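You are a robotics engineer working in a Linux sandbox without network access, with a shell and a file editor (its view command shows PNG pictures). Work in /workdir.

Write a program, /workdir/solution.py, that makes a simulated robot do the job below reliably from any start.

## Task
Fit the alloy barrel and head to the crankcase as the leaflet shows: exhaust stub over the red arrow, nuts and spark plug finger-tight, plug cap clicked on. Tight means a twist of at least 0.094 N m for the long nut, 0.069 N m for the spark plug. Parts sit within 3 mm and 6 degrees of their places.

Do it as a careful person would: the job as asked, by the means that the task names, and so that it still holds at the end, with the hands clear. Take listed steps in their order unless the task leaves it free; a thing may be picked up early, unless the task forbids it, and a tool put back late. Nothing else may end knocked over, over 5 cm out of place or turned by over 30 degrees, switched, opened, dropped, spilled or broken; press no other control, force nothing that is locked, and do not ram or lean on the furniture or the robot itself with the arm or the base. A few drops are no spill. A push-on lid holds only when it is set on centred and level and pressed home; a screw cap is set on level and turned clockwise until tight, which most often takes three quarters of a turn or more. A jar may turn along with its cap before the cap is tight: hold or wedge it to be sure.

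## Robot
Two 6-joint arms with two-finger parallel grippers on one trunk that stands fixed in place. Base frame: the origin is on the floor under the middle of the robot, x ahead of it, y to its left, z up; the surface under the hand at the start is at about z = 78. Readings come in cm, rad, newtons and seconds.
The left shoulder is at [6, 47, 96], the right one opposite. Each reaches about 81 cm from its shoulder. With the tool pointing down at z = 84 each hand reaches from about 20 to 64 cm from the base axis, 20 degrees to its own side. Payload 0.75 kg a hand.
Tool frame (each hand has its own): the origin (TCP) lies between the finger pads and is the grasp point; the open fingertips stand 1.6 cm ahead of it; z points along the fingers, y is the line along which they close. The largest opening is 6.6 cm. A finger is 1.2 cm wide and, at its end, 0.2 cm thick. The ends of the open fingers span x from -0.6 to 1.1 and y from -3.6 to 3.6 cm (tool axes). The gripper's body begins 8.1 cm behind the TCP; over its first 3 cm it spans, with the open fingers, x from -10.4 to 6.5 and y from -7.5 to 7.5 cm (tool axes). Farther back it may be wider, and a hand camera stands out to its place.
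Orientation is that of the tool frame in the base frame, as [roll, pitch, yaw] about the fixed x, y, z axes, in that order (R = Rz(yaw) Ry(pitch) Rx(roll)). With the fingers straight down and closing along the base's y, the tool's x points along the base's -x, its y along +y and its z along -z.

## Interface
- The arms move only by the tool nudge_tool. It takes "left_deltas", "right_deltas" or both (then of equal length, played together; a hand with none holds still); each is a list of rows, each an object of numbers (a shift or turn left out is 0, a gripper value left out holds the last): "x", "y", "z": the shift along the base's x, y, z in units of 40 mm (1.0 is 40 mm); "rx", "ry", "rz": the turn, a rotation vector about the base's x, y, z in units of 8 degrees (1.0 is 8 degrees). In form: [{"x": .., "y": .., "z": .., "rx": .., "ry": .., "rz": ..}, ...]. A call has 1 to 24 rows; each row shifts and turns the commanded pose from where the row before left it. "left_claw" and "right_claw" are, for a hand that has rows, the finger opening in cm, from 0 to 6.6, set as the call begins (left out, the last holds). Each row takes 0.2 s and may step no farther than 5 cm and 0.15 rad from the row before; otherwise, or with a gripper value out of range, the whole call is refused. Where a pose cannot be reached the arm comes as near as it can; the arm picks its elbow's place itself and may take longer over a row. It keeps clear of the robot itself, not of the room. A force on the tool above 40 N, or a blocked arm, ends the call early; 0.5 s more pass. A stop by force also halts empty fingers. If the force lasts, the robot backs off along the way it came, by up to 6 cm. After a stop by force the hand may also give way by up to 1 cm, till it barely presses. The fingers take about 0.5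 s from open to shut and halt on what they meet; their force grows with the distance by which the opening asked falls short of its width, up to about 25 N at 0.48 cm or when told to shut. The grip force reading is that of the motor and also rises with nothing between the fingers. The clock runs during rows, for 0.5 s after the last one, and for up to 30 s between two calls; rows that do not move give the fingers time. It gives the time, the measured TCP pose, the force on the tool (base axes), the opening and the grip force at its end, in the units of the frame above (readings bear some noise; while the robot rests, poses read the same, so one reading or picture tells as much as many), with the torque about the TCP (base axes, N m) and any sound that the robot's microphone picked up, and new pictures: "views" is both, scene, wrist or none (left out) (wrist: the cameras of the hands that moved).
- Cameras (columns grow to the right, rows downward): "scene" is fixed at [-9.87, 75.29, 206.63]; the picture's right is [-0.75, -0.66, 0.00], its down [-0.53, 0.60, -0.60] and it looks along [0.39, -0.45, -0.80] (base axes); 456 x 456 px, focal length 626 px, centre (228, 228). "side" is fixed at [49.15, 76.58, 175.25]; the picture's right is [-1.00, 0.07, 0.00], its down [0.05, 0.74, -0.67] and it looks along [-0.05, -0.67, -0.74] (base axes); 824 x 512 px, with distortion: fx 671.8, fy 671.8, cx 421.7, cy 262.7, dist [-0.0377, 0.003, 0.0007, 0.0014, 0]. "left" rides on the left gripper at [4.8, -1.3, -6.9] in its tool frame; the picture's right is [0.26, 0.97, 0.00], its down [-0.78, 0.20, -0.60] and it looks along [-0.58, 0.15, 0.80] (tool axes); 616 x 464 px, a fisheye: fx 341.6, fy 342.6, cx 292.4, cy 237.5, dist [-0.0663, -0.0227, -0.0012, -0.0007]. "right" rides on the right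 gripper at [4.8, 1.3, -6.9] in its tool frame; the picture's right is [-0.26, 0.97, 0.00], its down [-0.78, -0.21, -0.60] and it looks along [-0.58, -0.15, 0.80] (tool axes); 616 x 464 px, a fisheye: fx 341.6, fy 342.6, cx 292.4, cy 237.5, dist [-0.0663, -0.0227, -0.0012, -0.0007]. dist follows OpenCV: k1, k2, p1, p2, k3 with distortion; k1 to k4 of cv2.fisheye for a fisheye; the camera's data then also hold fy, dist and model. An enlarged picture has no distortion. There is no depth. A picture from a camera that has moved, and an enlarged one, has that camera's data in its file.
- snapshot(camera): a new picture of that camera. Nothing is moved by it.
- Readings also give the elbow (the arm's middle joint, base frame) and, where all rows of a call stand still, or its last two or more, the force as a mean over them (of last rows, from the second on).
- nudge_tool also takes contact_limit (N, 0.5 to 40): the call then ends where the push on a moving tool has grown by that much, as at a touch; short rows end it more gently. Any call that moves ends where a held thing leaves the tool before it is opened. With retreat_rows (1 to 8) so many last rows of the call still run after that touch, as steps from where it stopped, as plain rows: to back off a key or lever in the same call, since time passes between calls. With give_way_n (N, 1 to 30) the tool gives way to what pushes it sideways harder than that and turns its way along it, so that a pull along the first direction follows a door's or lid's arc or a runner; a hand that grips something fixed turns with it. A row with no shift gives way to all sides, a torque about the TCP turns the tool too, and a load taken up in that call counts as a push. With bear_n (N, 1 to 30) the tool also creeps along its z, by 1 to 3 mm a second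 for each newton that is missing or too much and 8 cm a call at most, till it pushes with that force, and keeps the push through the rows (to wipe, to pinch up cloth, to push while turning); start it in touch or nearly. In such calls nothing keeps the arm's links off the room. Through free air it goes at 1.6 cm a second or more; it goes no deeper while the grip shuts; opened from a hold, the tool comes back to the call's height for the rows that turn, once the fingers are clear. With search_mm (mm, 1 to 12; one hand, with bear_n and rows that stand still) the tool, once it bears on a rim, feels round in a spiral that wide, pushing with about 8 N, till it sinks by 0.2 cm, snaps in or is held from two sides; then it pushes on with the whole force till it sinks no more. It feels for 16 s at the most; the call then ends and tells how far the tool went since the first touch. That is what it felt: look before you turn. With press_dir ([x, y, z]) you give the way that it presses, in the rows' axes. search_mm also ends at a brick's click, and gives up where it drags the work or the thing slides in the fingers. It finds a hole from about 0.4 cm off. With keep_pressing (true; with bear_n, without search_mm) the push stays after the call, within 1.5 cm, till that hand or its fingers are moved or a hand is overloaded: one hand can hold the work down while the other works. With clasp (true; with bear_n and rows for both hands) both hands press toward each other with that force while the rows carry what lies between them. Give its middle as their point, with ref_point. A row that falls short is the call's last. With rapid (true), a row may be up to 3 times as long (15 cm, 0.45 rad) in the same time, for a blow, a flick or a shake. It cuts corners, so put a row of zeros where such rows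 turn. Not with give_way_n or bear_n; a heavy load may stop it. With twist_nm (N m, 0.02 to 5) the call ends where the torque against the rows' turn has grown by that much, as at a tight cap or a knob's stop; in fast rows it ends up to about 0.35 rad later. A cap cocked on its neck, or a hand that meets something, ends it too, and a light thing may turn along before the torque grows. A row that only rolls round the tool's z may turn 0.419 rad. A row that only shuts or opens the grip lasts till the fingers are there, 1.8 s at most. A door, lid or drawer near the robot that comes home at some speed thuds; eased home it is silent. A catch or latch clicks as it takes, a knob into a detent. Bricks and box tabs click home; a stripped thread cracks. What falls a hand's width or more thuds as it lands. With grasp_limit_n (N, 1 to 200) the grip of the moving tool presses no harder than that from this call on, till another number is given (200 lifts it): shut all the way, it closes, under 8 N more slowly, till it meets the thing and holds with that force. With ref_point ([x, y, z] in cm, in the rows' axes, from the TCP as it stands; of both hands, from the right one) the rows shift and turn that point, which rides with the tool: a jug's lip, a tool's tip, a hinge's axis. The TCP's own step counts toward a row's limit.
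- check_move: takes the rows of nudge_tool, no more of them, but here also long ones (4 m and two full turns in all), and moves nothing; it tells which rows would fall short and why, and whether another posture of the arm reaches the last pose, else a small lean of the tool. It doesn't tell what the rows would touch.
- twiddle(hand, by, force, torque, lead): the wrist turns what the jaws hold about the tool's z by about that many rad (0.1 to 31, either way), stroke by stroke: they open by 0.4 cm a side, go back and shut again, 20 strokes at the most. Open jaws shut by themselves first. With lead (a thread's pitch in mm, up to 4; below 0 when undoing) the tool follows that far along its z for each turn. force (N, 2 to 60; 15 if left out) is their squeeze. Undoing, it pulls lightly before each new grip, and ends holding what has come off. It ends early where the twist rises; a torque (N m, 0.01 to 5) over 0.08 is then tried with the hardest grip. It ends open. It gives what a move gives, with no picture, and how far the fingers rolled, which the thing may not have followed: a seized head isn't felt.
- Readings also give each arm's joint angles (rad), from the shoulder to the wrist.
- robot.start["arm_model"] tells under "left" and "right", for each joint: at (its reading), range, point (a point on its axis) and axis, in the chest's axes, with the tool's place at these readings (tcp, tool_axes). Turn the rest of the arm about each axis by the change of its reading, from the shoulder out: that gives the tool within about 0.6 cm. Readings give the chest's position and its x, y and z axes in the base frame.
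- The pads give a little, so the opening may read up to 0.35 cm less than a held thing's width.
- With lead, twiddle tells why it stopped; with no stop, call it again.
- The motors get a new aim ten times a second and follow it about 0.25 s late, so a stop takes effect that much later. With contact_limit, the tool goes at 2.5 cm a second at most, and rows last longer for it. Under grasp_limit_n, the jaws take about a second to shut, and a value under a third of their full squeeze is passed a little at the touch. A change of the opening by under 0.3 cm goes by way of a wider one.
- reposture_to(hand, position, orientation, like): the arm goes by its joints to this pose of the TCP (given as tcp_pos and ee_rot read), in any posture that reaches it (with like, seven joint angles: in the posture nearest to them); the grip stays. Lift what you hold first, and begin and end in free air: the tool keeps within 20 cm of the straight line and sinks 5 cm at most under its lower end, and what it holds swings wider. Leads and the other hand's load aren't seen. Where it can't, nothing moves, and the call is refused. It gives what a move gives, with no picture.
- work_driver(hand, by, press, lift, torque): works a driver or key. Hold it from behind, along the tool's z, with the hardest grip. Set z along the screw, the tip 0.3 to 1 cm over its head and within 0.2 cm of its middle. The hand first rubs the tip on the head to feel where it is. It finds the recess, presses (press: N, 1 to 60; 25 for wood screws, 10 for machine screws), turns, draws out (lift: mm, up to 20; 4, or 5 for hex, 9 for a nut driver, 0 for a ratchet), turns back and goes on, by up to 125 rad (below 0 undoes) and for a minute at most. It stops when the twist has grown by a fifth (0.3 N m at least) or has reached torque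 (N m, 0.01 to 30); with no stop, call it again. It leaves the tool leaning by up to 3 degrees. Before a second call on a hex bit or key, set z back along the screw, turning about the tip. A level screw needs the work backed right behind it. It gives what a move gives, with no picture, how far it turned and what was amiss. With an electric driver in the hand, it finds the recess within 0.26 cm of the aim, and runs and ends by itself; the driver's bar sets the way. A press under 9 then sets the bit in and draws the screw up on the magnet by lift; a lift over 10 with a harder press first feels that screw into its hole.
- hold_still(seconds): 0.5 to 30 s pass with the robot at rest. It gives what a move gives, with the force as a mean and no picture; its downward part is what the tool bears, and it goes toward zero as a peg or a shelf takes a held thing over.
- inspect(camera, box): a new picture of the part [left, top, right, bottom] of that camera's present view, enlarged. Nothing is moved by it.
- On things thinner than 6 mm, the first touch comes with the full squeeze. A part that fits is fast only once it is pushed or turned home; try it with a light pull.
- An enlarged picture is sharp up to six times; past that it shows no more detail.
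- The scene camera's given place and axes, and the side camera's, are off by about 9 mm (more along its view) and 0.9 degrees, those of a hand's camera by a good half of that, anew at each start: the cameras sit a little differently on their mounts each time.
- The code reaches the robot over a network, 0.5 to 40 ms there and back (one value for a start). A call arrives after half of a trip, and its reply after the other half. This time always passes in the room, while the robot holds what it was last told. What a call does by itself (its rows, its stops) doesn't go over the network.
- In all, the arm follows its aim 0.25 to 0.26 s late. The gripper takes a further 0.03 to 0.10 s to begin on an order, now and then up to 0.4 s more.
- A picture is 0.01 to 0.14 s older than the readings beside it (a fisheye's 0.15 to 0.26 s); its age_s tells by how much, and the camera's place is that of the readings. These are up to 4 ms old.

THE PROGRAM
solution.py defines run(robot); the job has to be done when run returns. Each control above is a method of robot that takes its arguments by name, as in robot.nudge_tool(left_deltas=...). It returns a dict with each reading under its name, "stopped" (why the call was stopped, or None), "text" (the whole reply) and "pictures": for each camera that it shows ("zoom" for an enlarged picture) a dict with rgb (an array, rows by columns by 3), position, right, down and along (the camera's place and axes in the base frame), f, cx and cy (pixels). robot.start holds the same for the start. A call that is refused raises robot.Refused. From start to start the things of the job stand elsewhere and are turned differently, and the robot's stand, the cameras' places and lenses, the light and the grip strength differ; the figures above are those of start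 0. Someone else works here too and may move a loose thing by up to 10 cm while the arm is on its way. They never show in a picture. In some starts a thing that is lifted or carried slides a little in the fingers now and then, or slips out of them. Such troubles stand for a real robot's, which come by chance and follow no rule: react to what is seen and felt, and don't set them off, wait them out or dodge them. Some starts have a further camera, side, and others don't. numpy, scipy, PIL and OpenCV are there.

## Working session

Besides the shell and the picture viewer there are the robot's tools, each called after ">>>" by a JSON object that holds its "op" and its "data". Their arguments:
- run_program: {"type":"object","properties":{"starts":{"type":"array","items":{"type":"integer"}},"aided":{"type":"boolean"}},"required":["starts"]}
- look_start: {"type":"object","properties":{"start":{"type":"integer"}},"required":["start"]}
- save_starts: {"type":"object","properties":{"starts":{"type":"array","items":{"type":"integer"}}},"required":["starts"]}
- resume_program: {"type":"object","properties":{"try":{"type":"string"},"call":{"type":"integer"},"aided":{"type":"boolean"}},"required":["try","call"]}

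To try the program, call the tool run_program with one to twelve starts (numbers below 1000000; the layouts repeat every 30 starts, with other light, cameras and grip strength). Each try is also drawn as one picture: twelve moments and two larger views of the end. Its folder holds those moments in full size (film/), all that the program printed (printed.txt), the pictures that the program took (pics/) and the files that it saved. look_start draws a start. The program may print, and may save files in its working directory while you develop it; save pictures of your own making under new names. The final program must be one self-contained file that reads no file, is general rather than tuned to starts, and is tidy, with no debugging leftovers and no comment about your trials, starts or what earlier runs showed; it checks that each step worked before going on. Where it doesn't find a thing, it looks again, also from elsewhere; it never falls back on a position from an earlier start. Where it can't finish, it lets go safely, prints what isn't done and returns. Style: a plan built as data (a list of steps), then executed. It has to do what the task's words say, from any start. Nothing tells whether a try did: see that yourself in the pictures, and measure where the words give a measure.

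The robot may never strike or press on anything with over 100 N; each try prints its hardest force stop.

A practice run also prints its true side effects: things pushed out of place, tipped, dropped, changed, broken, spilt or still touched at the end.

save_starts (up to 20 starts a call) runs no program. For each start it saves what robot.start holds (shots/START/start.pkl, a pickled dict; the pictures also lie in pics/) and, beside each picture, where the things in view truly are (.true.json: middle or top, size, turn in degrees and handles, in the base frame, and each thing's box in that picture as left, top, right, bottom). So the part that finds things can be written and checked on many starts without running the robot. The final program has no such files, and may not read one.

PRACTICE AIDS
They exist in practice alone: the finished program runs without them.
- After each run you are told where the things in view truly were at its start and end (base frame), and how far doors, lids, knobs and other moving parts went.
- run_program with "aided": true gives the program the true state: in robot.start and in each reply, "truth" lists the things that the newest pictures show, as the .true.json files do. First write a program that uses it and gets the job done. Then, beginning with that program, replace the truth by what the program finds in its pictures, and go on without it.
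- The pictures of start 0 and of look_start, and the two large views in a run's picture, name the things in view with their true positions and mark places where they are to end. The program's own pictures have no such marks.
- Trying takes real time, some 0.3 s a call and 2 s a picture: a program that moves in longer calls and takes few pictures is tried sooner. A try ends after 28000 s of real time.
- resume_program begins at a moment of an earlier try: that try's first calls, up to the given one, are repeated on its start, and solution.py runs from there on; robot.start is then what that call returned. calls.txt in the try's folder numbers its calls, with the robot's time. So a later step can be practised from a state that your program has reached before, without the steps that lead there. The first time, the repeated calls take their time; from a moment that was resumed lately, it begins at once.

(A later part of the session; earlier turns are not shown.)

```bash
cd /workdir; cat src/b_arm.py
```

```text
# ---------------------------------------------------------------- the arms

UPPER_ARM, ELBOW_CRANK, FOREARM, HAND_LENGTH = 30.0, 5.955, 30.0, 19.96
LINKS = [(0, 0, 0), (0, 0, 0), (ELBOW_CRANK, 0, UPPER_ARM), (0, 0, FOREARM), (0, 0, 0),
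         (0, 0, HAND_LENGTH)]
JOINT_AXES = [2, 1, 1, 2, 1, 2]
LOWEST = np.array([-2.9, -1.4, 0.5, -2.0, 0.25, -2.95])
HIGHEST = np.array([2.9, 1.17, 2.3, 2.0, 2.14, 2.95])
PLAY = np.array([0.001, 0.009, 0.004, 0.001, 0.001, 0.001])     # by which friction holds a joint back
WEIGHTS = np.array([0, 0, 11.5, 11.1, 0, 5.3])     # N, of the arm, as if borne at its joints
HEAVY, STALL = 13.3, 14.5           # N m under which the shoulder rises only slowly, and not at all
TRUNK = 20.0                        # what the wrist keeps ahead of
FULL_OPENING = 6.6
TIP = 1.6                           # the fingertips, ahead of the tool's origin
PAD = np.array([0.32, 0, TIP])      # the middle of their ends
ROW_KEYS, ROW_UNITS = ("x", "y", "z", "rx", "ry", "rz"), np.repeat([4, 8 * DEG], 3)


class Setback(Exception):
    """Something did not go as planned, and may be tried again."""


def link_poses(q):
    """The poses of the six links, from the shoulder; the last is the tool's."""
    poses, pose = [], np.eye(4)
    for angle, offset, axis in zip(q, LINKS, JOINT_AXES):
        c, s, (x, y, z) = math.cos(angle), math.sin(angle), offset
        pose = pose @ np.array([[c, -s, 0, x], [s, c, 0, y], [0, 0, 1, z], [0, 0, 0, 1]] if axis == 2
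                               else [[c, 0, s, x], [0, 1, 0, y], [-s, 0, c, z], [0, 0, 0, 1]])
        poses.append(pose)
    return poses


def joint_rates(q, point=(0, 0, 0)):
    """How a point of the tool shifts, and the tool turns, with each joint (base axes)."""
    poses = link_poses(q)
    axes = np.array([pose[:3, k] for pose, k in zip(poses, JOINT_AXES)])
    levers = apply(poses[-1], point) - np.array([pose[:3, 3] for pose in poses])
    return np.c_[np.cross(axes, levers), axes].T


def joints_for(pose):
    """The elbow-up joint angles for a tool pose given from the shoulder, or None."""
    x, y, z = pose[:3, 3] - HAND_LENGTH * pose[:3, 2]
    upper, crank = math.hypot(UPPER_ARM, ELBOW_CRANK), math.atan2(ELBOW_CRANK, UPPER_ARM)
    cosine = (x * x + y * y + z * z - upper ** 2 - FOREARM ** 2) / (2 * upper * FOREARM)
    if abs(cosine) >= 1:
        return None
    bend = math.acos(cosine)
    lean = (math.atan2(math.hypot(x, y), z)
            - math.atan2(FOREARM * math.sin(bend), upper + FOREARM * cosine))
    q = [math.atan2(y, x), lean - crank, bend + crank]
    r = link_poses(q)[-1][:3, :3].T @ pose[:3, :3]
    return np.array(q + [math.atan2(r[1, 2], r[0, 2]), math.acos(max(-1, min(r[2, 2], 1))),
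                         math.atan2(r[2, 1], -r[2, 0])])


def lens_pixels(picture, local):
    """Where points, given in a hand camera's axes, lie in its fisheye picture."""
    angle = np.arctan2(norm(local[:, :2], axis=1), local[:, 2])[:, None]
    angle = np.minimum(angle, 1.3)
    bent = angle * (1 + sum(k * angle ** (2 * i + 2) for i, k in enumerate(picture["dist"])))
    return unit(local[:, :2]) * bent * [picture["f"], picture["fy"]] + [picture["cx"], picture["cy"]]


class Arm:
    """One arm: its readings, the errors that they bear, and its plain moves."""

    def __init__(self, robot, side):
        self.robot, self.side = robot, side
        self.outward = 1 if side == "left" else -1
        self.shoulder = np.add(robot.start["chest position"],
                               robot.start["arm_model"][side]["point"][1])
        self.errors = np.zeros(15)        # joint offsets, shift of the stand, pose of the camera
        self.slack = np.zeros(6)          # where each joint's aim lies within its play
        self.drag = self.pushed = 0.0     # the upward force in a free descent, and beyond that at its end
        self.steady = False               # whether it has come to rest for a picture
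        self.shut = False                 # whether the fingers squeeze
        self.held = self.pinch = None     # the thing in the fingers, and how it was taken
        self.grip = None                  # its pose in the tool
        self.sounds = []                  # what was heard while it moved
        self.take(robot.start)
        self.aim = link_poses(self.q)[-1]  # the commanded pose
        self.lens = robot.start["pictures"][side]
        self.mount = inv(self.tool()) @ frame(self.lens["position"], self.lens["along"],
                                              self.lens["right"])

    def take(self, reply):
        """Notes the readings of a reply; the tool's place refines the coarse joint angles."""
        def reading(name):
            return np.array(reply[f"{self.side}_{name}"], float)
        q = np.delete(reading("joint angles"), 2) * np.where(np.equal(JOINT_AXES, 2), -self.outward, 1)
        roll, pitch, yaw = reading("ee_rot")
        tool = link_poses(q)[-1]
        miss = np.r_[reading("tcp_pos") - self.shoulder - tool[:3, 3],
                     turn_of(turn(EZ * yaw) @ turn(EY * pitch) @ turn(EX * roll) @ inv(tool))]
        weights = np.array([0.07, 0.07, 0.07, 1, 1, 1])
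        rates = joint_rates(q) * weights[:, None]
        self.q = q + np.linalg.solve(rates.T @ rates + np.eye(6), rates.T @ (miss * weights))
        self.force = reading("mean force" if f"{self.side}_mean force" in reply else "wrist_force")
        self.opening = float(reading("gripper_width"))
        self.sounds += [line for line in reply["text"].splitlines() if line.startswith("heard")]
        self.reply = reply

    def heard(self, sound):
        return any(sound in line for line in self.sounds)

    def stand(self):
        return shift(self.shoulder + self.errors[6:9])

    def tool(self, q=None):
        return self.stand() @ link_poses((self.q if q is None else q) + self.errors[:6])[-1]

    def eye(self):
        """The camera's pose in the tool."""
        return pose_of(self.errors[9:]) @ self.mount

    def load(self):
        """Points all over the thing in the fingers, in the tool's frame; None without one."""
        return apply(self.grip, self.held.kind.skin) if self.held else None

    def burden(self, q):
        """The torque that the arm and its load put on the shoulder."""
        poses = link_poses(q)
        moment = WEIGHTS @ [pose[:3, 3] for pose in poses]
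        if self.held:
            moment += self.held.kind.weight * apply(poses[-1] @ self.grip, self.held.kind.middle)
        return moment[:2] @ [math.cos(q[0]), math.sin(q[0])] / 100

    def rates(self, point=(0, 0, 0), q=None):
        return joint_rates((self.q if q is None else q) + self.errors[:6], point)

    def solve(self, pose, leeway=0.0):
        """The joint readings at which the tool truly has this pose, or None."""
        q = joints_for(inv(self.stand()) @ pose)
        if q is None or apply(pose, -HAND_LENGTH * EZ)[0] < TRUNK:
            return None
        q -= self.errors[:6]
        return q if (q > LOWEST - leeway).all() and (q < HIGHEST + leeway).all() else None

    def bearing(self, point):
        return math.atan2(point[1] - self.shoulder[1], point[0] - self.shoulder[0])

    def leaning(self, point, lean=0.0, roll=0.0, sway=0.0):
        """The tool's pose at a point: downward, but leaning away from the shoulder and sideways."""
        return (shift(point) @ turn(EZ * self.bearing(point)) @ turn(EX * sway)
                @ turn(EY * (np.pi - lean)) @ turn(EZ * roll))

    def command(self, poses, claw=None, **options):
        """Shifts and turns the commanded pose by the steps between these poses, one a row."""
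        steps = [np.r_[(b - a)[:3, 3], turn_of(b @ inv(a))] for a, b in zip(poses, poses[1:])]
        rows = [dict(zip(ROW_KEYS, (step / ROW_UNITS).round(6).tolist())) for step in steps]
        for step in steps:
            self.aim = moved(self.aim, step)
        self.steady = False
        if claw is not None:
            options[f"{self.side}_claw"] = float(np.clip(claw, 0, FULL_OPENING))
        for first in range(0, len(rows), 24):
            self.take(self.robot.nudge_tool(**{f"{self.side}_deltas": rows[first:first + 24]},
                                            **options))
            stop = self.reply["stopped"] or ""
            if stop or "out of reach" in self.reply["text"]:
                self.aim, self.slack = link_poses(self.q)[-1], np.zeros(6)
            if "torque grew" in stop:
                return
            if stop:
                raise Setback(f"the {self.side} arm was {stop}")

    def send(self, goals, **options):
        """Moves through these joint angles, one a row, taking up the play of joints that turn back."""
        last, poses = self.q, [link_poses(self.q + self.slack)[-1]]
        for goal in goals:
            play = PLAY * [1, max(self.burden(goal), 5) / 8.5, 1, 1, 1, 1]
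            play = np.where(goal == last, np.inf, play)
            self.slack, last = np.clip(self.slack + 2 * (goal - last), -play, play), goal
            poses.append(link_poses(goal + self.slack)[-1])
        self.command(poses, **options)

    def stay(self, rows=1, **options):
        self.send([self.q] * rows, **options)

    def jaws(self, opening):
        if self.shut or opening == 0 or abs(opening - self.opening) > 0.1:
            self.shut = opening == 0
            self.stay(3, claw=opening)

    def lead(self):
        """By how much the commanded pose is shifted and turned from the tool."""
        tool = link_poses(self.q)[-1]
        return np.r_[(self.aim - tool)[:3, 3], turn_of(self.aim @ inv(tool))]

    def ease(self, lead):
        """Takes a push off the tool, by going back to the lead that it had before."""
        goal = moved(link_poses(self.q)[-1], lead)
        self.command([blend(self.aim, goal, part) for part in np.linspace(0, 1, 4)])

    def follow(self, path, speed=18.0, **options):
        """Moves along a path of joint angles, at most this fast (cm/s), easing in and out."""
        corners = np.array([self.q] + list(path))
        dense = np.concatenate([np.linspace(a, b, int(np.abs(b - a).max() / 0.05) + 1, endpoint=False)
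                                for a, b in zip(corners, corners[1:])] + [corners[-1:]])
        poses = [link_poses(q)[-1] for q in dense]
        steps = np.array([apart(a, b) for a, b in zip(poses, poses[1:])]) / [0.2 * speed, 0.118]
        turns = np.diff(dense, axis=0)
        rises = -turns[:, 1] / [0.014 * max(STALL - self.burden(q), 0.35) for q in dense[:-1]]
        gone = np.r_[0, np.cumsum(np.c_[steps, np.abs(turns) / 0.2, rises].max(axis=1) + 1e-9)]
        for count in itertools.count(1):
            paces = np.minimum(1, 0.5 * np.minimum(np.arange(count) + 1, count - np.arange(count)))
            if paces.sum() >= gone[-1]:
                break
        marks = np.cumsum(paces) / paces.sum() * gone[-1]
        self.send(np.array([np.interp(marks, gone, joint) for joint in dense.T]).T, **options)

    def line(self, start, end, leeway=0.0):
        """The joint angles along the straight way between two poses, or None."""
        length, angle = apart(start, end)
        parts = np.linspace(0, 1, int(max(length / 1.5, angle / 0.15)) + 2)[1:]
        path = [self.solve(blend(start, end, part), leeway) for part in parts]
        if any(q is None for q in path) or np.abs(np.diff(path, axis=0)).max(initial=0) > 1:
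            return None
        return path

    def straight(self, pose, speed=8.0, **options):
        path = self.line(self.tool(), pose, leeway=0.05)
        if path is None:
            raise Setback(f"the {self.side} arm cannot reach far enough")
        self.follow(path, speed, **options)

    def lift(self, by, speed=8.0):
        self.straight(shift(0, 0, by) @ self.tool(), speed)

    def hoist(self, by):
        """Raises the tool; by the elbow alone if the shoulder is heavily laden, and by the shoulder
        alone if the arm is stretched."""
        q = self.solve(shift(0, 0, by) @ self.tool(), 0.05)
        if self.burden(self.q) > HEAVY and self.q[2] > 0.5:
            q = self.q + min(by / FOREARM, self.q[2] - 0.45) * np.array([0, 0, -1, 0, 1, 0])
        self.follow([self.q + by / 50 * np.array([0, -1, 0, 0, 1, 0]) if q is None else q], 5.0)

    def roll(self, angle, pace, twist):
        """Turns about the pads' middle line, by pace (rad) a row; tells whether a twist (N m) ended it."""
        angles = np.linspace(0, angle, int(abs(angle) / pace) + 2)
        self.command([self.aim @ spun(np.eye(4), part, PAD) for part in angles], twist_nm=twist, rapid=pace > 0.14)
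        return bool(self.reply["stopped"])

    def poise(self, pose, within, point=(0, 0, 0), tries=12):
        """Comes down to a pose, noting what force the joints' friction feigns, and settles there."""
        self.straight(pose, 5.0)
        self.drag = self.force[2]
        self.settle(pose, within, point, tries)

    def sink(self, height, push=7.0):
        """Goes straight down to a height, or till something holds it up with this force (N), which
        it then takes off again. Tells how far above the height it is left."""
        start, lead = self.tool(), self.lead()
        left = start[2, 3] - height
        for _ in range(30):
            if left < 0.04:
                break
            step, before = np.clip(max(min(left, 0.6), left / 3), 0.15, 1.2), left
            goal = blend(self.tool(), start, 0.5)
            goal[2, 3] = height + left - step
            self.straight(goal, 3.0)
            left = self.tool()[2, 3] - height
            if self.force[2] < self.drag + 3:
                lead = self.lead()
            elif self.force[2] > self.drag + push * (1 if before - left < 0.5 * step else 1.6):
                break
        self.pushed = self.force[2] - self.drag
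        if self.pushed > 4:
            self.ease(lead)
        return left

    def settle(self, pose, within=0.06, point=(0, 0, 0), tries=12):
        """Works against the joints' friction till a point of the tool is this near to its goal.
        The last millimetres sideways are left to the wrist, whose joints stick least."""
        for attempt in range(tries):
            tool = self.tool()
            miss = np.r_[apply(pose, point) - apply(tool, point), turn_of(pose @ inv(tool))]
            rough = abs(miss[2]) > 0.1 + within + 0.03 * attempt or norm(miss[3:]) > (
                0.008 + 0.06 * within + 0.002 * attempt)
            if not rough and norm(miss[:2]) < within:
                return True
            step, rates = np.zeros(6), self.rates(point)
            if rough or norm(miss[:2]) > 0.3:
                step = np.linalg.solve(rates, miss)
            else:
                step[3:5] = np.linalg.solve(rates[:2, 3:5], miss[:2]) * 0.6
            self.follow([self.q + step * min(1, 0.15 / np.abs(step).max())], speed=8.0)
        return False

    def look(self, points, margin):
        """An enlarged picture, by this hand's camera, of some points and a margin round them;
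        None if they are out of view."""
        for _ in range(6):
            if not self.steady:
                before = self.q
                self.stay()
                self.steady = np.abs(self.q - before)[:3].max() < 0.006
        camera = self.tool() @ self.eye()
        local = apply(inv(camera), np.atleast_2d(points))
        pixels, size = lens_pixels(self.lens, local), np.array(self.lens["rgb"].shape[1::-1])
        inside = ((pixels > 0) & (pixels < size)).all(axis=1)
        if not inside.any():
            return None
        low, high = pixels[inside].min(axis=0), pixels[inside].max(axis=0)
        half = (high - low).max() / 2 + np.arctan(margin / norm(local.mean(axis=0))) * self.lens["f"]
        half = np.clip(half, 35, 190)
        middle = np.clip((low + high) / 2, half, size - half)
        box = np.r_[middle - half, middle + half].round().astype(int).tolist()
        picture = self.robot.inspect(camera=self.side, box=box)["pictures"]["zoom"]
        return View(picture, camera, [(fingers(self.opening), self.tool())])
```

```bash
cd /workdir; export OMP_NUM_THREADS=1 OPENBLAS_NUM_THREADS=1; cat tools/fakeall.sh; (bash tools/fakeall.sh > /tmp/fakeall.txt 2>&1 &) ; cat src/j_hands.py
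```

```text
cd /workdir; export OMP_NUM_THREADS=1 OPENBLAS_NUM_THREADS=1
(python3 tools/fake.py $(seq 0 2 28) > /tmp/f0.txt 2>&1 & python3 tools/fake.py $(seq 1 2 29) > /tmp/f1.txt 2>&1; wait); cat /tmp/f0.txt /tmp/f1.txt | sort -n | sed -E 's/calls [0-9]+ t [0-9]+ //' | cut -c1-700
# ---------------------------------------------------------------- handling

CLEAR = 2.5             # how far the fingers, or a load, rise above what they leave
SWING = 0.025           # rad that the crankcase turns per cm drawn, for each cm of lever
NEAR = 47.3             # from the right shoulder: as far as the hand can work upright on the engine


def strain(q):
    """How awkward a posture is: stretched out, near the wrist's straight line, or much twisted."""
    return (2 * max(0, 0.85 - q[2]) + 2 * max(0, 0.6 - q[4]) + 0.3 * abs(q[3]) + 0.05 * abs(q[5])
            + 2 * max(0, abs(q[5]) - 2.5))


def rise_over(kind, pose, tool):
    """How far the tool must rise from a grasp to be clear of the thing."""
    top = apply(pose, kind.skin)[:, 2].max()
    return top - apply(tool, EZ * TIP)[2] + CLEAR


def foot_gaps(poses, points):
    """The distances of points from the crankcase's foot, for each of its poses."""
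    local = np.array([apply(inv(pose), points)[:, :2] for pose in poses])
    return norm(np.maximum(np.abs(local) - FOOT_HALF, 0), axis=2)


def towed(pose, stud, goals):
    """The poses, a centimetre apart, through which the crankcase goes when drawn toward these goals."""
    poses = [pose]
    for goal in goals:
        while norm(goal[:2] - pose[:2, 3]) > 0.6 and len(poses) < 60:
            step, pivot = unit((goal - pose[:3, 3]) * [1, 1, 0]), apply(pose, stud)
            pose = shift(step) @ spun(pose, SWING * np.cross(pivot - pose[:3, 3], step)[2], pivot)
            poses.append(pose)
    return poses


class Hands:
    """Picks things up, puts them down, and draws the crankcase along."""

    def __init__(self, scene, sight):
        self.scene, self.sight = scene, sight
        self.right = scene.arms[0]
        self.lane = []          # the poses through which the crankcase is still to go

    # -- planning

    def grasps(self, arm, thing, pose, use=TO_CARRY, also=()):
        """The pinches by which an arm can take a thing at a pose, the best first."""
        scene, kind = self.scene, thing.kind
        things = (scene.standing() if thing is scene.engine else scene.standing(thing)) + list(also)
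        loose = [other for other in things if other not in (scene.board, thing)]
        numbers = np.flatnonzero(kind.pinches.use >= use)
        tools = pose @ kind.pinches.pose[numbers]
        wrists = tools[:, :3, 3] - HAND_LENGTH * tools[:, :3, 2] - arm.shoulder
        slants = np.abs(tools[:, 2, 1])
        costs = kind.pinches.cost[numbers] + 2 * (tools[:, 2, 2] + slants)
        likely = (tools[:, 2, 2] < -0.5) & (slants < 0.52) & (norm(wrists, axis=1) < 61.5)
        order = np.argsort(np.where(likely, costs, np.inf), kind="stable")[:likely.sum()]
        for batch in np.split(order, range(40, len(order), 40)):
            ranked = []
            for k in batch[scene.might_fit(arm, tools[batch], kind.pinches.opening[numbers[batch]], things)]:
                pinch, q = kind.holds[numbers[k]], arm.solve(tools[k])
                if q is not None:
                    tight = max(0, 1.2 - scene.clearance(arm, q, pinch.opening, None, loose))
                    ranked.append((costs[k] + strain(q) + 2 * tight + kind.weight * max(0, 0.95 - q[2]), k, pinch))
            for _, k, pinch in sorted(ranked):
                if scene.reach(arm, tools[k], rise_over(kind, pose, tools[k]), pinch.opening, things) is not None:
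                    yield pinch

    def gettable(self, thing, also=()):
        return any(next(self.grasps(arm, thing, thing.pose, also=also), None) for arm in self.scene.arms)

    def finished(self):
        """The engine as it will stand in the end."""
        return Thing(ENGINE, self.lane[-1] if self.lane else self.scene.engine.pose)

    def spots(self, arm, thing):
        """Free places where an arm could leave a thing for the right hand, the best first."""
        scene, kind = self.scene, thing.kind
        local = level_grid((-12, -63), (12.1, 24), 1.0, 0.0).reshape(-1, 3)
        inside = (BOARD_HALF - np.abs(local[:, :2])).min(axis=1)
        local[inside < 0, 2] = TABLE - BOARD_TOP
        local = local[((inside > kind.foot + 0.5) | (inside < -kind.radius - 1.5))
                      & (FIXTURES.gap(local) > kind.foot + 0.7)]
        if kind in GASKETS:
            local = np.r_[local, at_height(np.reshape(RISERS, (2, 2, 2)).mean(axis=1), RISER_HEIGHT)]
        points = apply(scene.board.pose, local)
        reach, from_left = (norm((points - other.shoulder)[:, :2], axis=1) for other in scene.arms)
        room = foot_gaps([scene.engine.pose] + self.lane, points).min(axis=0)
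        for other in scene.standing(thing, scene.board, scene.engine):
            outline = apply(other.pose, other.kind.skin)[:, :2]
            room = np.minimum(room, cKDTree(outline).query(points[:, :2])[0])
        room -= min(kind.radius, 6)
        costs = (0.03 * norm(points - thing.middle(), axis=1) + 0.3 * np.maximum(0, 5 - room)
                 + 0.1 * np.maximum(0, -6 - local[:, 0]) + 0.1 * np.maximum(0, reach - 52)
                 + 0.3 * np.maximum(0, 15 - norm((points - self.finished().middle())[:, :2], axis=1))
                 - 1.2 * (local[:, 2] > 0))
        if arm is self.right:
            free = (room > 1.5) & (reach > 30) & (reach < 66)
            costs += 0.2 * np.maximum(0, 82 - from_left)
        else:
            free = (room > 1.5) & (from_left < 75) & (reach < 72)
            costs += 0.3 * np.maximum(0, np.maximum(reach, from_left) - 64)
        if kind.weight:
            costs += 0.15 * (local[:, 1] - local[:, 0]) + 0.6 * np.maximum(0, reach - 57 + 2.2 * kind.weight)
        return points[free][np.argsort(costs[free])]

    def placing(self, arm, thing, grip, opening, spots, rest, use):
        """A pose at one of these spots in which an arm can put a thing down, and from which the right
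        hand can take it for a use; None if there is none."""
        scene, things = self.scene, self.scene.standing(thing)
        for spot in spots if (rest @ inv(grip))[2, 2] < -0.55 else ():
            yaws = np.arange(0, 360, 15) * DEG if tilt_of(rest) < 1 else (
                self.right.bearing(spot) + np.arange(-130, -40, 20) * DEG)
            poses = [flat(*spot, yaw) @ rest for yaw in yaws]
            ranked = [(strain(q), k) for k, q in enumerate(arm.solve(pose @ inv(grip)) for pose in poses)
                      if q is not None]
            for pose in [poses[k] for _, k in sorted(ranked)[:6]]:
                tool = shift(0, 0, 1.2 if thing.kind in GASKETS else 0.6) @ pose @ inv(grip)
                if (scene.reach(arm, tool, rise_over(thing.kind, pose, tool), opening, things) is not None
                        and next(self.grasps(self.right, thing, pose, use, [self.finished()]), None)):
                    return pose
        return None

    def setting(self, arm, thing, choice):
        """A pinch among these, and a pose at which the thing can be put down with it: upright if
        that can be done, else lying with its top toward the right shoulder."""
        spots, rests = self.spots(arm, thing), thing.kind.rests
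        aims = [(rests[0], TO_MOUNT), (rests[0], TO_STAND)] + [(rest, TO_STAND) for rest in rests[1:]]
        for aim, batch, pinch in itertools.product(aims, (spots[:8:2], spots[8:50:3], spots[50:250:8]), choice):
            pose = self.placing(arm, thing, pinch.grip, pinch.opening, batch, *aim)
            if pose is not None:
                return pinch, pose
        return None, None

    # -- doing

    def pick(self, arm, thing, pinch):
        """Closes the fingers on a thing, after a look from just above it."""
        planned = thing.pose
        rise = rise_over(thing.kind, planned, planned @ pinch.pose)
        arm.jaws(pinch.opening)
        self.scene.go(arm, arm.solve(shift(0, 0, rise) @ planned @ pinch.pose))
        if not self.sight.measure(arm, thing):
            thing.lose()
            raise Setback(f"the {thing.kind.name} is not where it was")
        grasp = thing.pose @ pinch.pose
        arm.poise(shift(0, 0, rise - CLEAR + 0.5) @ grasp, 0.12, EZ * TIP)
        thin = thing.kind in GASKETS
        if arm.sink(grasp[2, 3] - 0.15 * thin) > 0.5:
            arm.lift(rise)
            raise Setback(f"the fingers do not get down round the {thing.kind.name}")
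        if pinch.use == TO_MOUNT and not thin:
            arm.settle(grasp, 0.08, EZ * TIP, tries=6)
        grip = inv(arm.tool()) @ grasp @ pinch.grip
        arm.jaws(0)
        if not -0.45 < arm.opening - pinch.width < 0.55:
            arm.jaws(pinch.opening)
            arm.lift(rise)
            raise Setback(f"the fingers missed the {thing.kind.name}")
        centring = (inv(arm.tool()) @ grasp @ shift(EZ * TIP))[1, 3]
        arm.held, arm.grip, arm.pinch = thing, shift(0, -centring, 0) @ grip, pinch
        thing.rest_on(None)
        self.sight.calibration.marks.clear()

    def take(self, arm, thing, pinch):
        self.pick(arm, thing, pinch)
        arm.hoist(CLEAR + 1.5 + 0.5 * thing.kind.weight)
        self.scene.back_off(arm)
        self.check_grip(arm)

    def has_lost(self, arm):
        """Notes, and tells, whether the load has left the fingers."""
        thing = arm.held
        if arm.opening < max(0.4, 0.5 * arm.pinch.width) and thing is not self.scene.engine:
            thing.pose, arm.held = arm.tool() @ arm.grip, None
            thing.lose()
        return arm.held is None

    def check_grip(self, arm):
        """Makes sure that the load is still in the fingers, and sees how it sits there."""
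        name = arm.held.kind.name
        if self.has_lost(arm):
            raise Setback(f"the {name} slipped out of the fingers")
        return self.sight.measure_grip(arm)

    def let_go(self, arm, opening):
        arm.held.pose, arm.held = arm.tool() @ arm.grip, None
        arm.jaws(opening)

    def release(self, arm):
        """Opens the fingers and draws them off upward."""
        above = shift(0, 0, rise_over(arm.held.kind, arm.tool() @ arm.grip, arm.tool())) @ arm.tool()
        self.let_go(arm, arm.pinch.opening)
        arm.straight(above, 5.0)

    def put_down(self, arm):
        """Sets the load down at a free place near the right arm."""
        thing = arm.held
        _, pose = self.setting(arm, thing, [arm.pinch._replace(grip=arm.grip)])
        if pose is None:
            raise Setback(f"there is no place to put the {thing.kind.name} down")
        self.scene.go(arm, arm.solve(shift(0, 0, CLEAR + 0.5) @ pose @ inv(arm.grip), 0.05))
        self.check_grip(arm)
        tool = pose @ inv(arm.grip)
        arm.poise(shift(0, 0, 1) @ tool, 0.3, tries=4)
        arm.sink(tool[2, 3] - 0.15, 5.0)
        self.release(arm)
        thing.pose = pose
        if not self.sight.measure(arm, thing):
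            thing.lose()

    def shift_over(self, thing):
        """Takes a thing with either hand, and puts it down within the right arm's reach. Where that
        cannot be done, it moves something that crowds the thing, or the place that both hands reach."""
        scene = self.scene
        crowded = scene.board.pose[:3, 3] * [0.95, 0, 1] if self.gettable(thing) else thing.middle()
        others = [other for other in scene.standing(scene.board, scene.engine, thing)
                  if other.carrier is None and norm(other.middle() - crowded) < 13 + other.kind.radius]
        for mover in [thing] + sorted(others, key=lambda other: norm(other.middle() - crowded)):
            arms = sorted(scene.arms, key=lambda arm: norm(mover.middle() - arm.shoulder) + 5 * arm.outward)
            for use, arm in itertools.product((TO_STAND, TO_CARRY), arms):
                unlike = {}
                for pinch in itertools.islice(self.grasps(arm, mover, mover.pose, use), 80):
                    unlike.setdefault(tuple((pinch.grip[:3, 2] * 8).round()), pinch)
                pinch, _ = self.setting(arm, mover, list(unlike.values()))
                if pinch:
                    self.take(arm, mover, pinch)
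                    return self.put_down(arm)
        raise Setback(f"neither hand can get at the {thing.kind.name}")

    def fetch(self, thing, usable):
        """Gets a thing into the right hand with a usable grip, moving it about first if need be."""
        for _ in range(10):
            for arm in self.scene.arms:
                if arm is self.right and arm.held is thing and usable(arm.grip, arm.pinch):
                    return
                if arm.held:
                    self.put_down(arm)
            self.sight.find([thing])
            pinch = next((pinch for pinch in self.grasps(self.right, thing, thing.pose, TO_MOUNT)
                          if usable(pinch.grip, pinch)), None)
            if pinch:
                self.take(self.right, thing, pinch)
            else:
                self.shift_over(thing)
        raise Setback(f"the {thing.kind.name} will not sit well in the fingers")

    # -- the crankcase, which is too heavy to lift

    def leading_stud(self, goal):
        """The stud, in the crankcase's frame, that best faces both a goal and the right arm."""
        back = inv(self.scene.engine.pose)
        heading = unit(apply(back, [goal, self.right.shoulder])[:, :2]).sum(axis=0)
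        return np.r_[STUDS[np.argmax(STUDS @ heading)], DECK]

    def within_reach(self):
        return norm((self.scene.engine.middle() - self.right.shoulder)[:2]) < NEAR

    def lanes(self):
        """Ways that bring the crankcase near the right arm, past the board's pegs, with their costs."""
        scene, start = self.scene, self.scene.engine.pose
        fixtures = apply(scene.board.pose, np.concatenate(FIXTURES.solids[:len(PEGS + RISERS)]))
        here = scene.on_board(start[:3, 3])
        if self.within_reach():
            yield 4 * max(0, 7 - scene.inside_board(start[:3, 3])), [start]
        for local in level_grid((-7.5, -25.5), (6.1, 0), 1.5, 0.0).reshape(-1, 3):
            goal = apply(scene.board.pose, local)
            if not 36 < norm((goal - self.right.shoulder)[:2]) < NEAR - 1.2 or norm(local - here) < 1.5:
                continue
            for bend in (0, 0.6):
                goals = [apply(scene.board.pose, here + bend * (local - here) * [0.3, 1, 0]), goal]
                poses = towed(start, self.leading_stud(np.mean(goals, axis=0)), goals)
                gaps = foot_gaps(poses, fixtures)
                tight = np.maximum(0, np.minimum(gaps[0], 2.5) - gaps.min(axis=0)).max()
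                yield len(poses) + 20 * tight + 4 * max(0, 9.5 - scene.inside_board(goal)), poses

    def plan_lane(self):
        """Chooses the crankcase's way; gives the things that it would sweep along or shut in."""
        scene, engine = self.scene, self.scene.engine
        start, parts, options = engine.pose, scene.standing(scene.board, engine), []
        stuck = [thing for thing in parts if not self.gettable(thing)]
        for cost, poses in self.lanes():
            gaps = [foot_gaps(poses, apply(thing.pose, thing.kind.skin)).min(axis=1) for thing in parts]
            swept = [thing for thing, gap in zip(parts, gaps)
                     if gap.min() < min(gap[0] - 0.3, 1.5 + 0.25 * thing.kind.height) or gap[-1] <= 0]
            options.append((cost + sum(30 if thing in stuck else 6 for thing in swept), poses, swept))
        best = (np.inf, [], [])
        for cost, poses, swept in sorted(options, key=lambda option: option[0])[:60]:
            if cost < best[0]:
                engine.pose = poses[-1]
                cost += 60 * sum(not self.gettable(thing) for thing in stuck)
                best = min(best, (cost, poses, swept), key=lambda option: option[0])
        engine.pose, self.lane = start, best[1]
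        if not self.lane:
            raise Setback("the board has no place within the right arm's reach")
        return [thing for thing in parts if thing not in stuck
                and (thing in best[2] or not self.gettable(thing, [self.finished()]))]

    def tow(self):
        """Draws the crankcase by a stud, one stroke along its lane."""
        scene, arm, engine = self.scene, self.right, self.scene.engine
        for length in (9, 5, 3):
            poses = self.lane[:length + 1]
            stud = self.leading_stud(poses[-1][:3, 3])
            track = np.array([apply(pose, stud) - apply(poses[0], stud) for pose in poses[1:]])
            for pinch in self.grasps(arm, engine, engine.pose):
                path = [arm.solve(shift(way) @ engine.pose @ pinch.pose) for way in track]
                if norm(pinch.pose[:2, 3] - stud[:2]) < 2 and all(
                        q is not None and scene.clearance(arm, q, things=scene.standing(engine)) > 0.5 for q in path):
                    return self.stroke(pinch, stud, track, yaw_of(poses[-1] @ inv(poses[0])))
        raise Setback("no stud of the crankcase can be reached")

    def stroke(self, pinch, stud, track, swing):
        """Draws a stud along a track, bearing some of the weight, and more where the foot catches."""
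        arm, engine = self.right, self.scene.engine
        self.pick(arm, engine, pinch)
        lead, start = arm.lead(), arm.tool()
        try:
            arm.lift(0.8, 3.0)
            for way in track:
                gone = (arm.tool() - start)[:3, 3]
                up = -0.3 if gone[2] > 0.3 else 0.3 * (norm(arm.force[:2]) > 21 and arm.force[2] > -13)
                arm.straight(shift(*(way - gone)[:2], up) @ arm.tool(), 3.0)
            arm.ease(lead)
        finally:
            self.release(arm)
            pivot = apply(engine.pose, stud)
            level = flat(*pivot, yaw_of(engine.pose) + swing) @ shift(-stud)
            poses = [spun(level, angle * DEG, pivot) for angle in sorted(range(-42, 43, 7), key=abs)]
            if not self.sight.relocate(arm, engine, poses, False, 1.5):
                engine.lose()

    def draw_near(self):
        """Brings the crankcase to where the right hand can work on it from straight above."""
        for _ in range(24):
            self.sight.find([self.scene.engine] + [part for part in self.scene.parts if part.last is not None])
            in_the_way = self.plan_lane()
            if in_the_way:
                self.shift_over(max(in_the_way, key=lambda thing: thing.kind.size))
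            elif len(self.lane) > 1:
                self.tow()
            else:
                self.lane = []
                return
        raise Setback("the crankcase does not come within reach")
```

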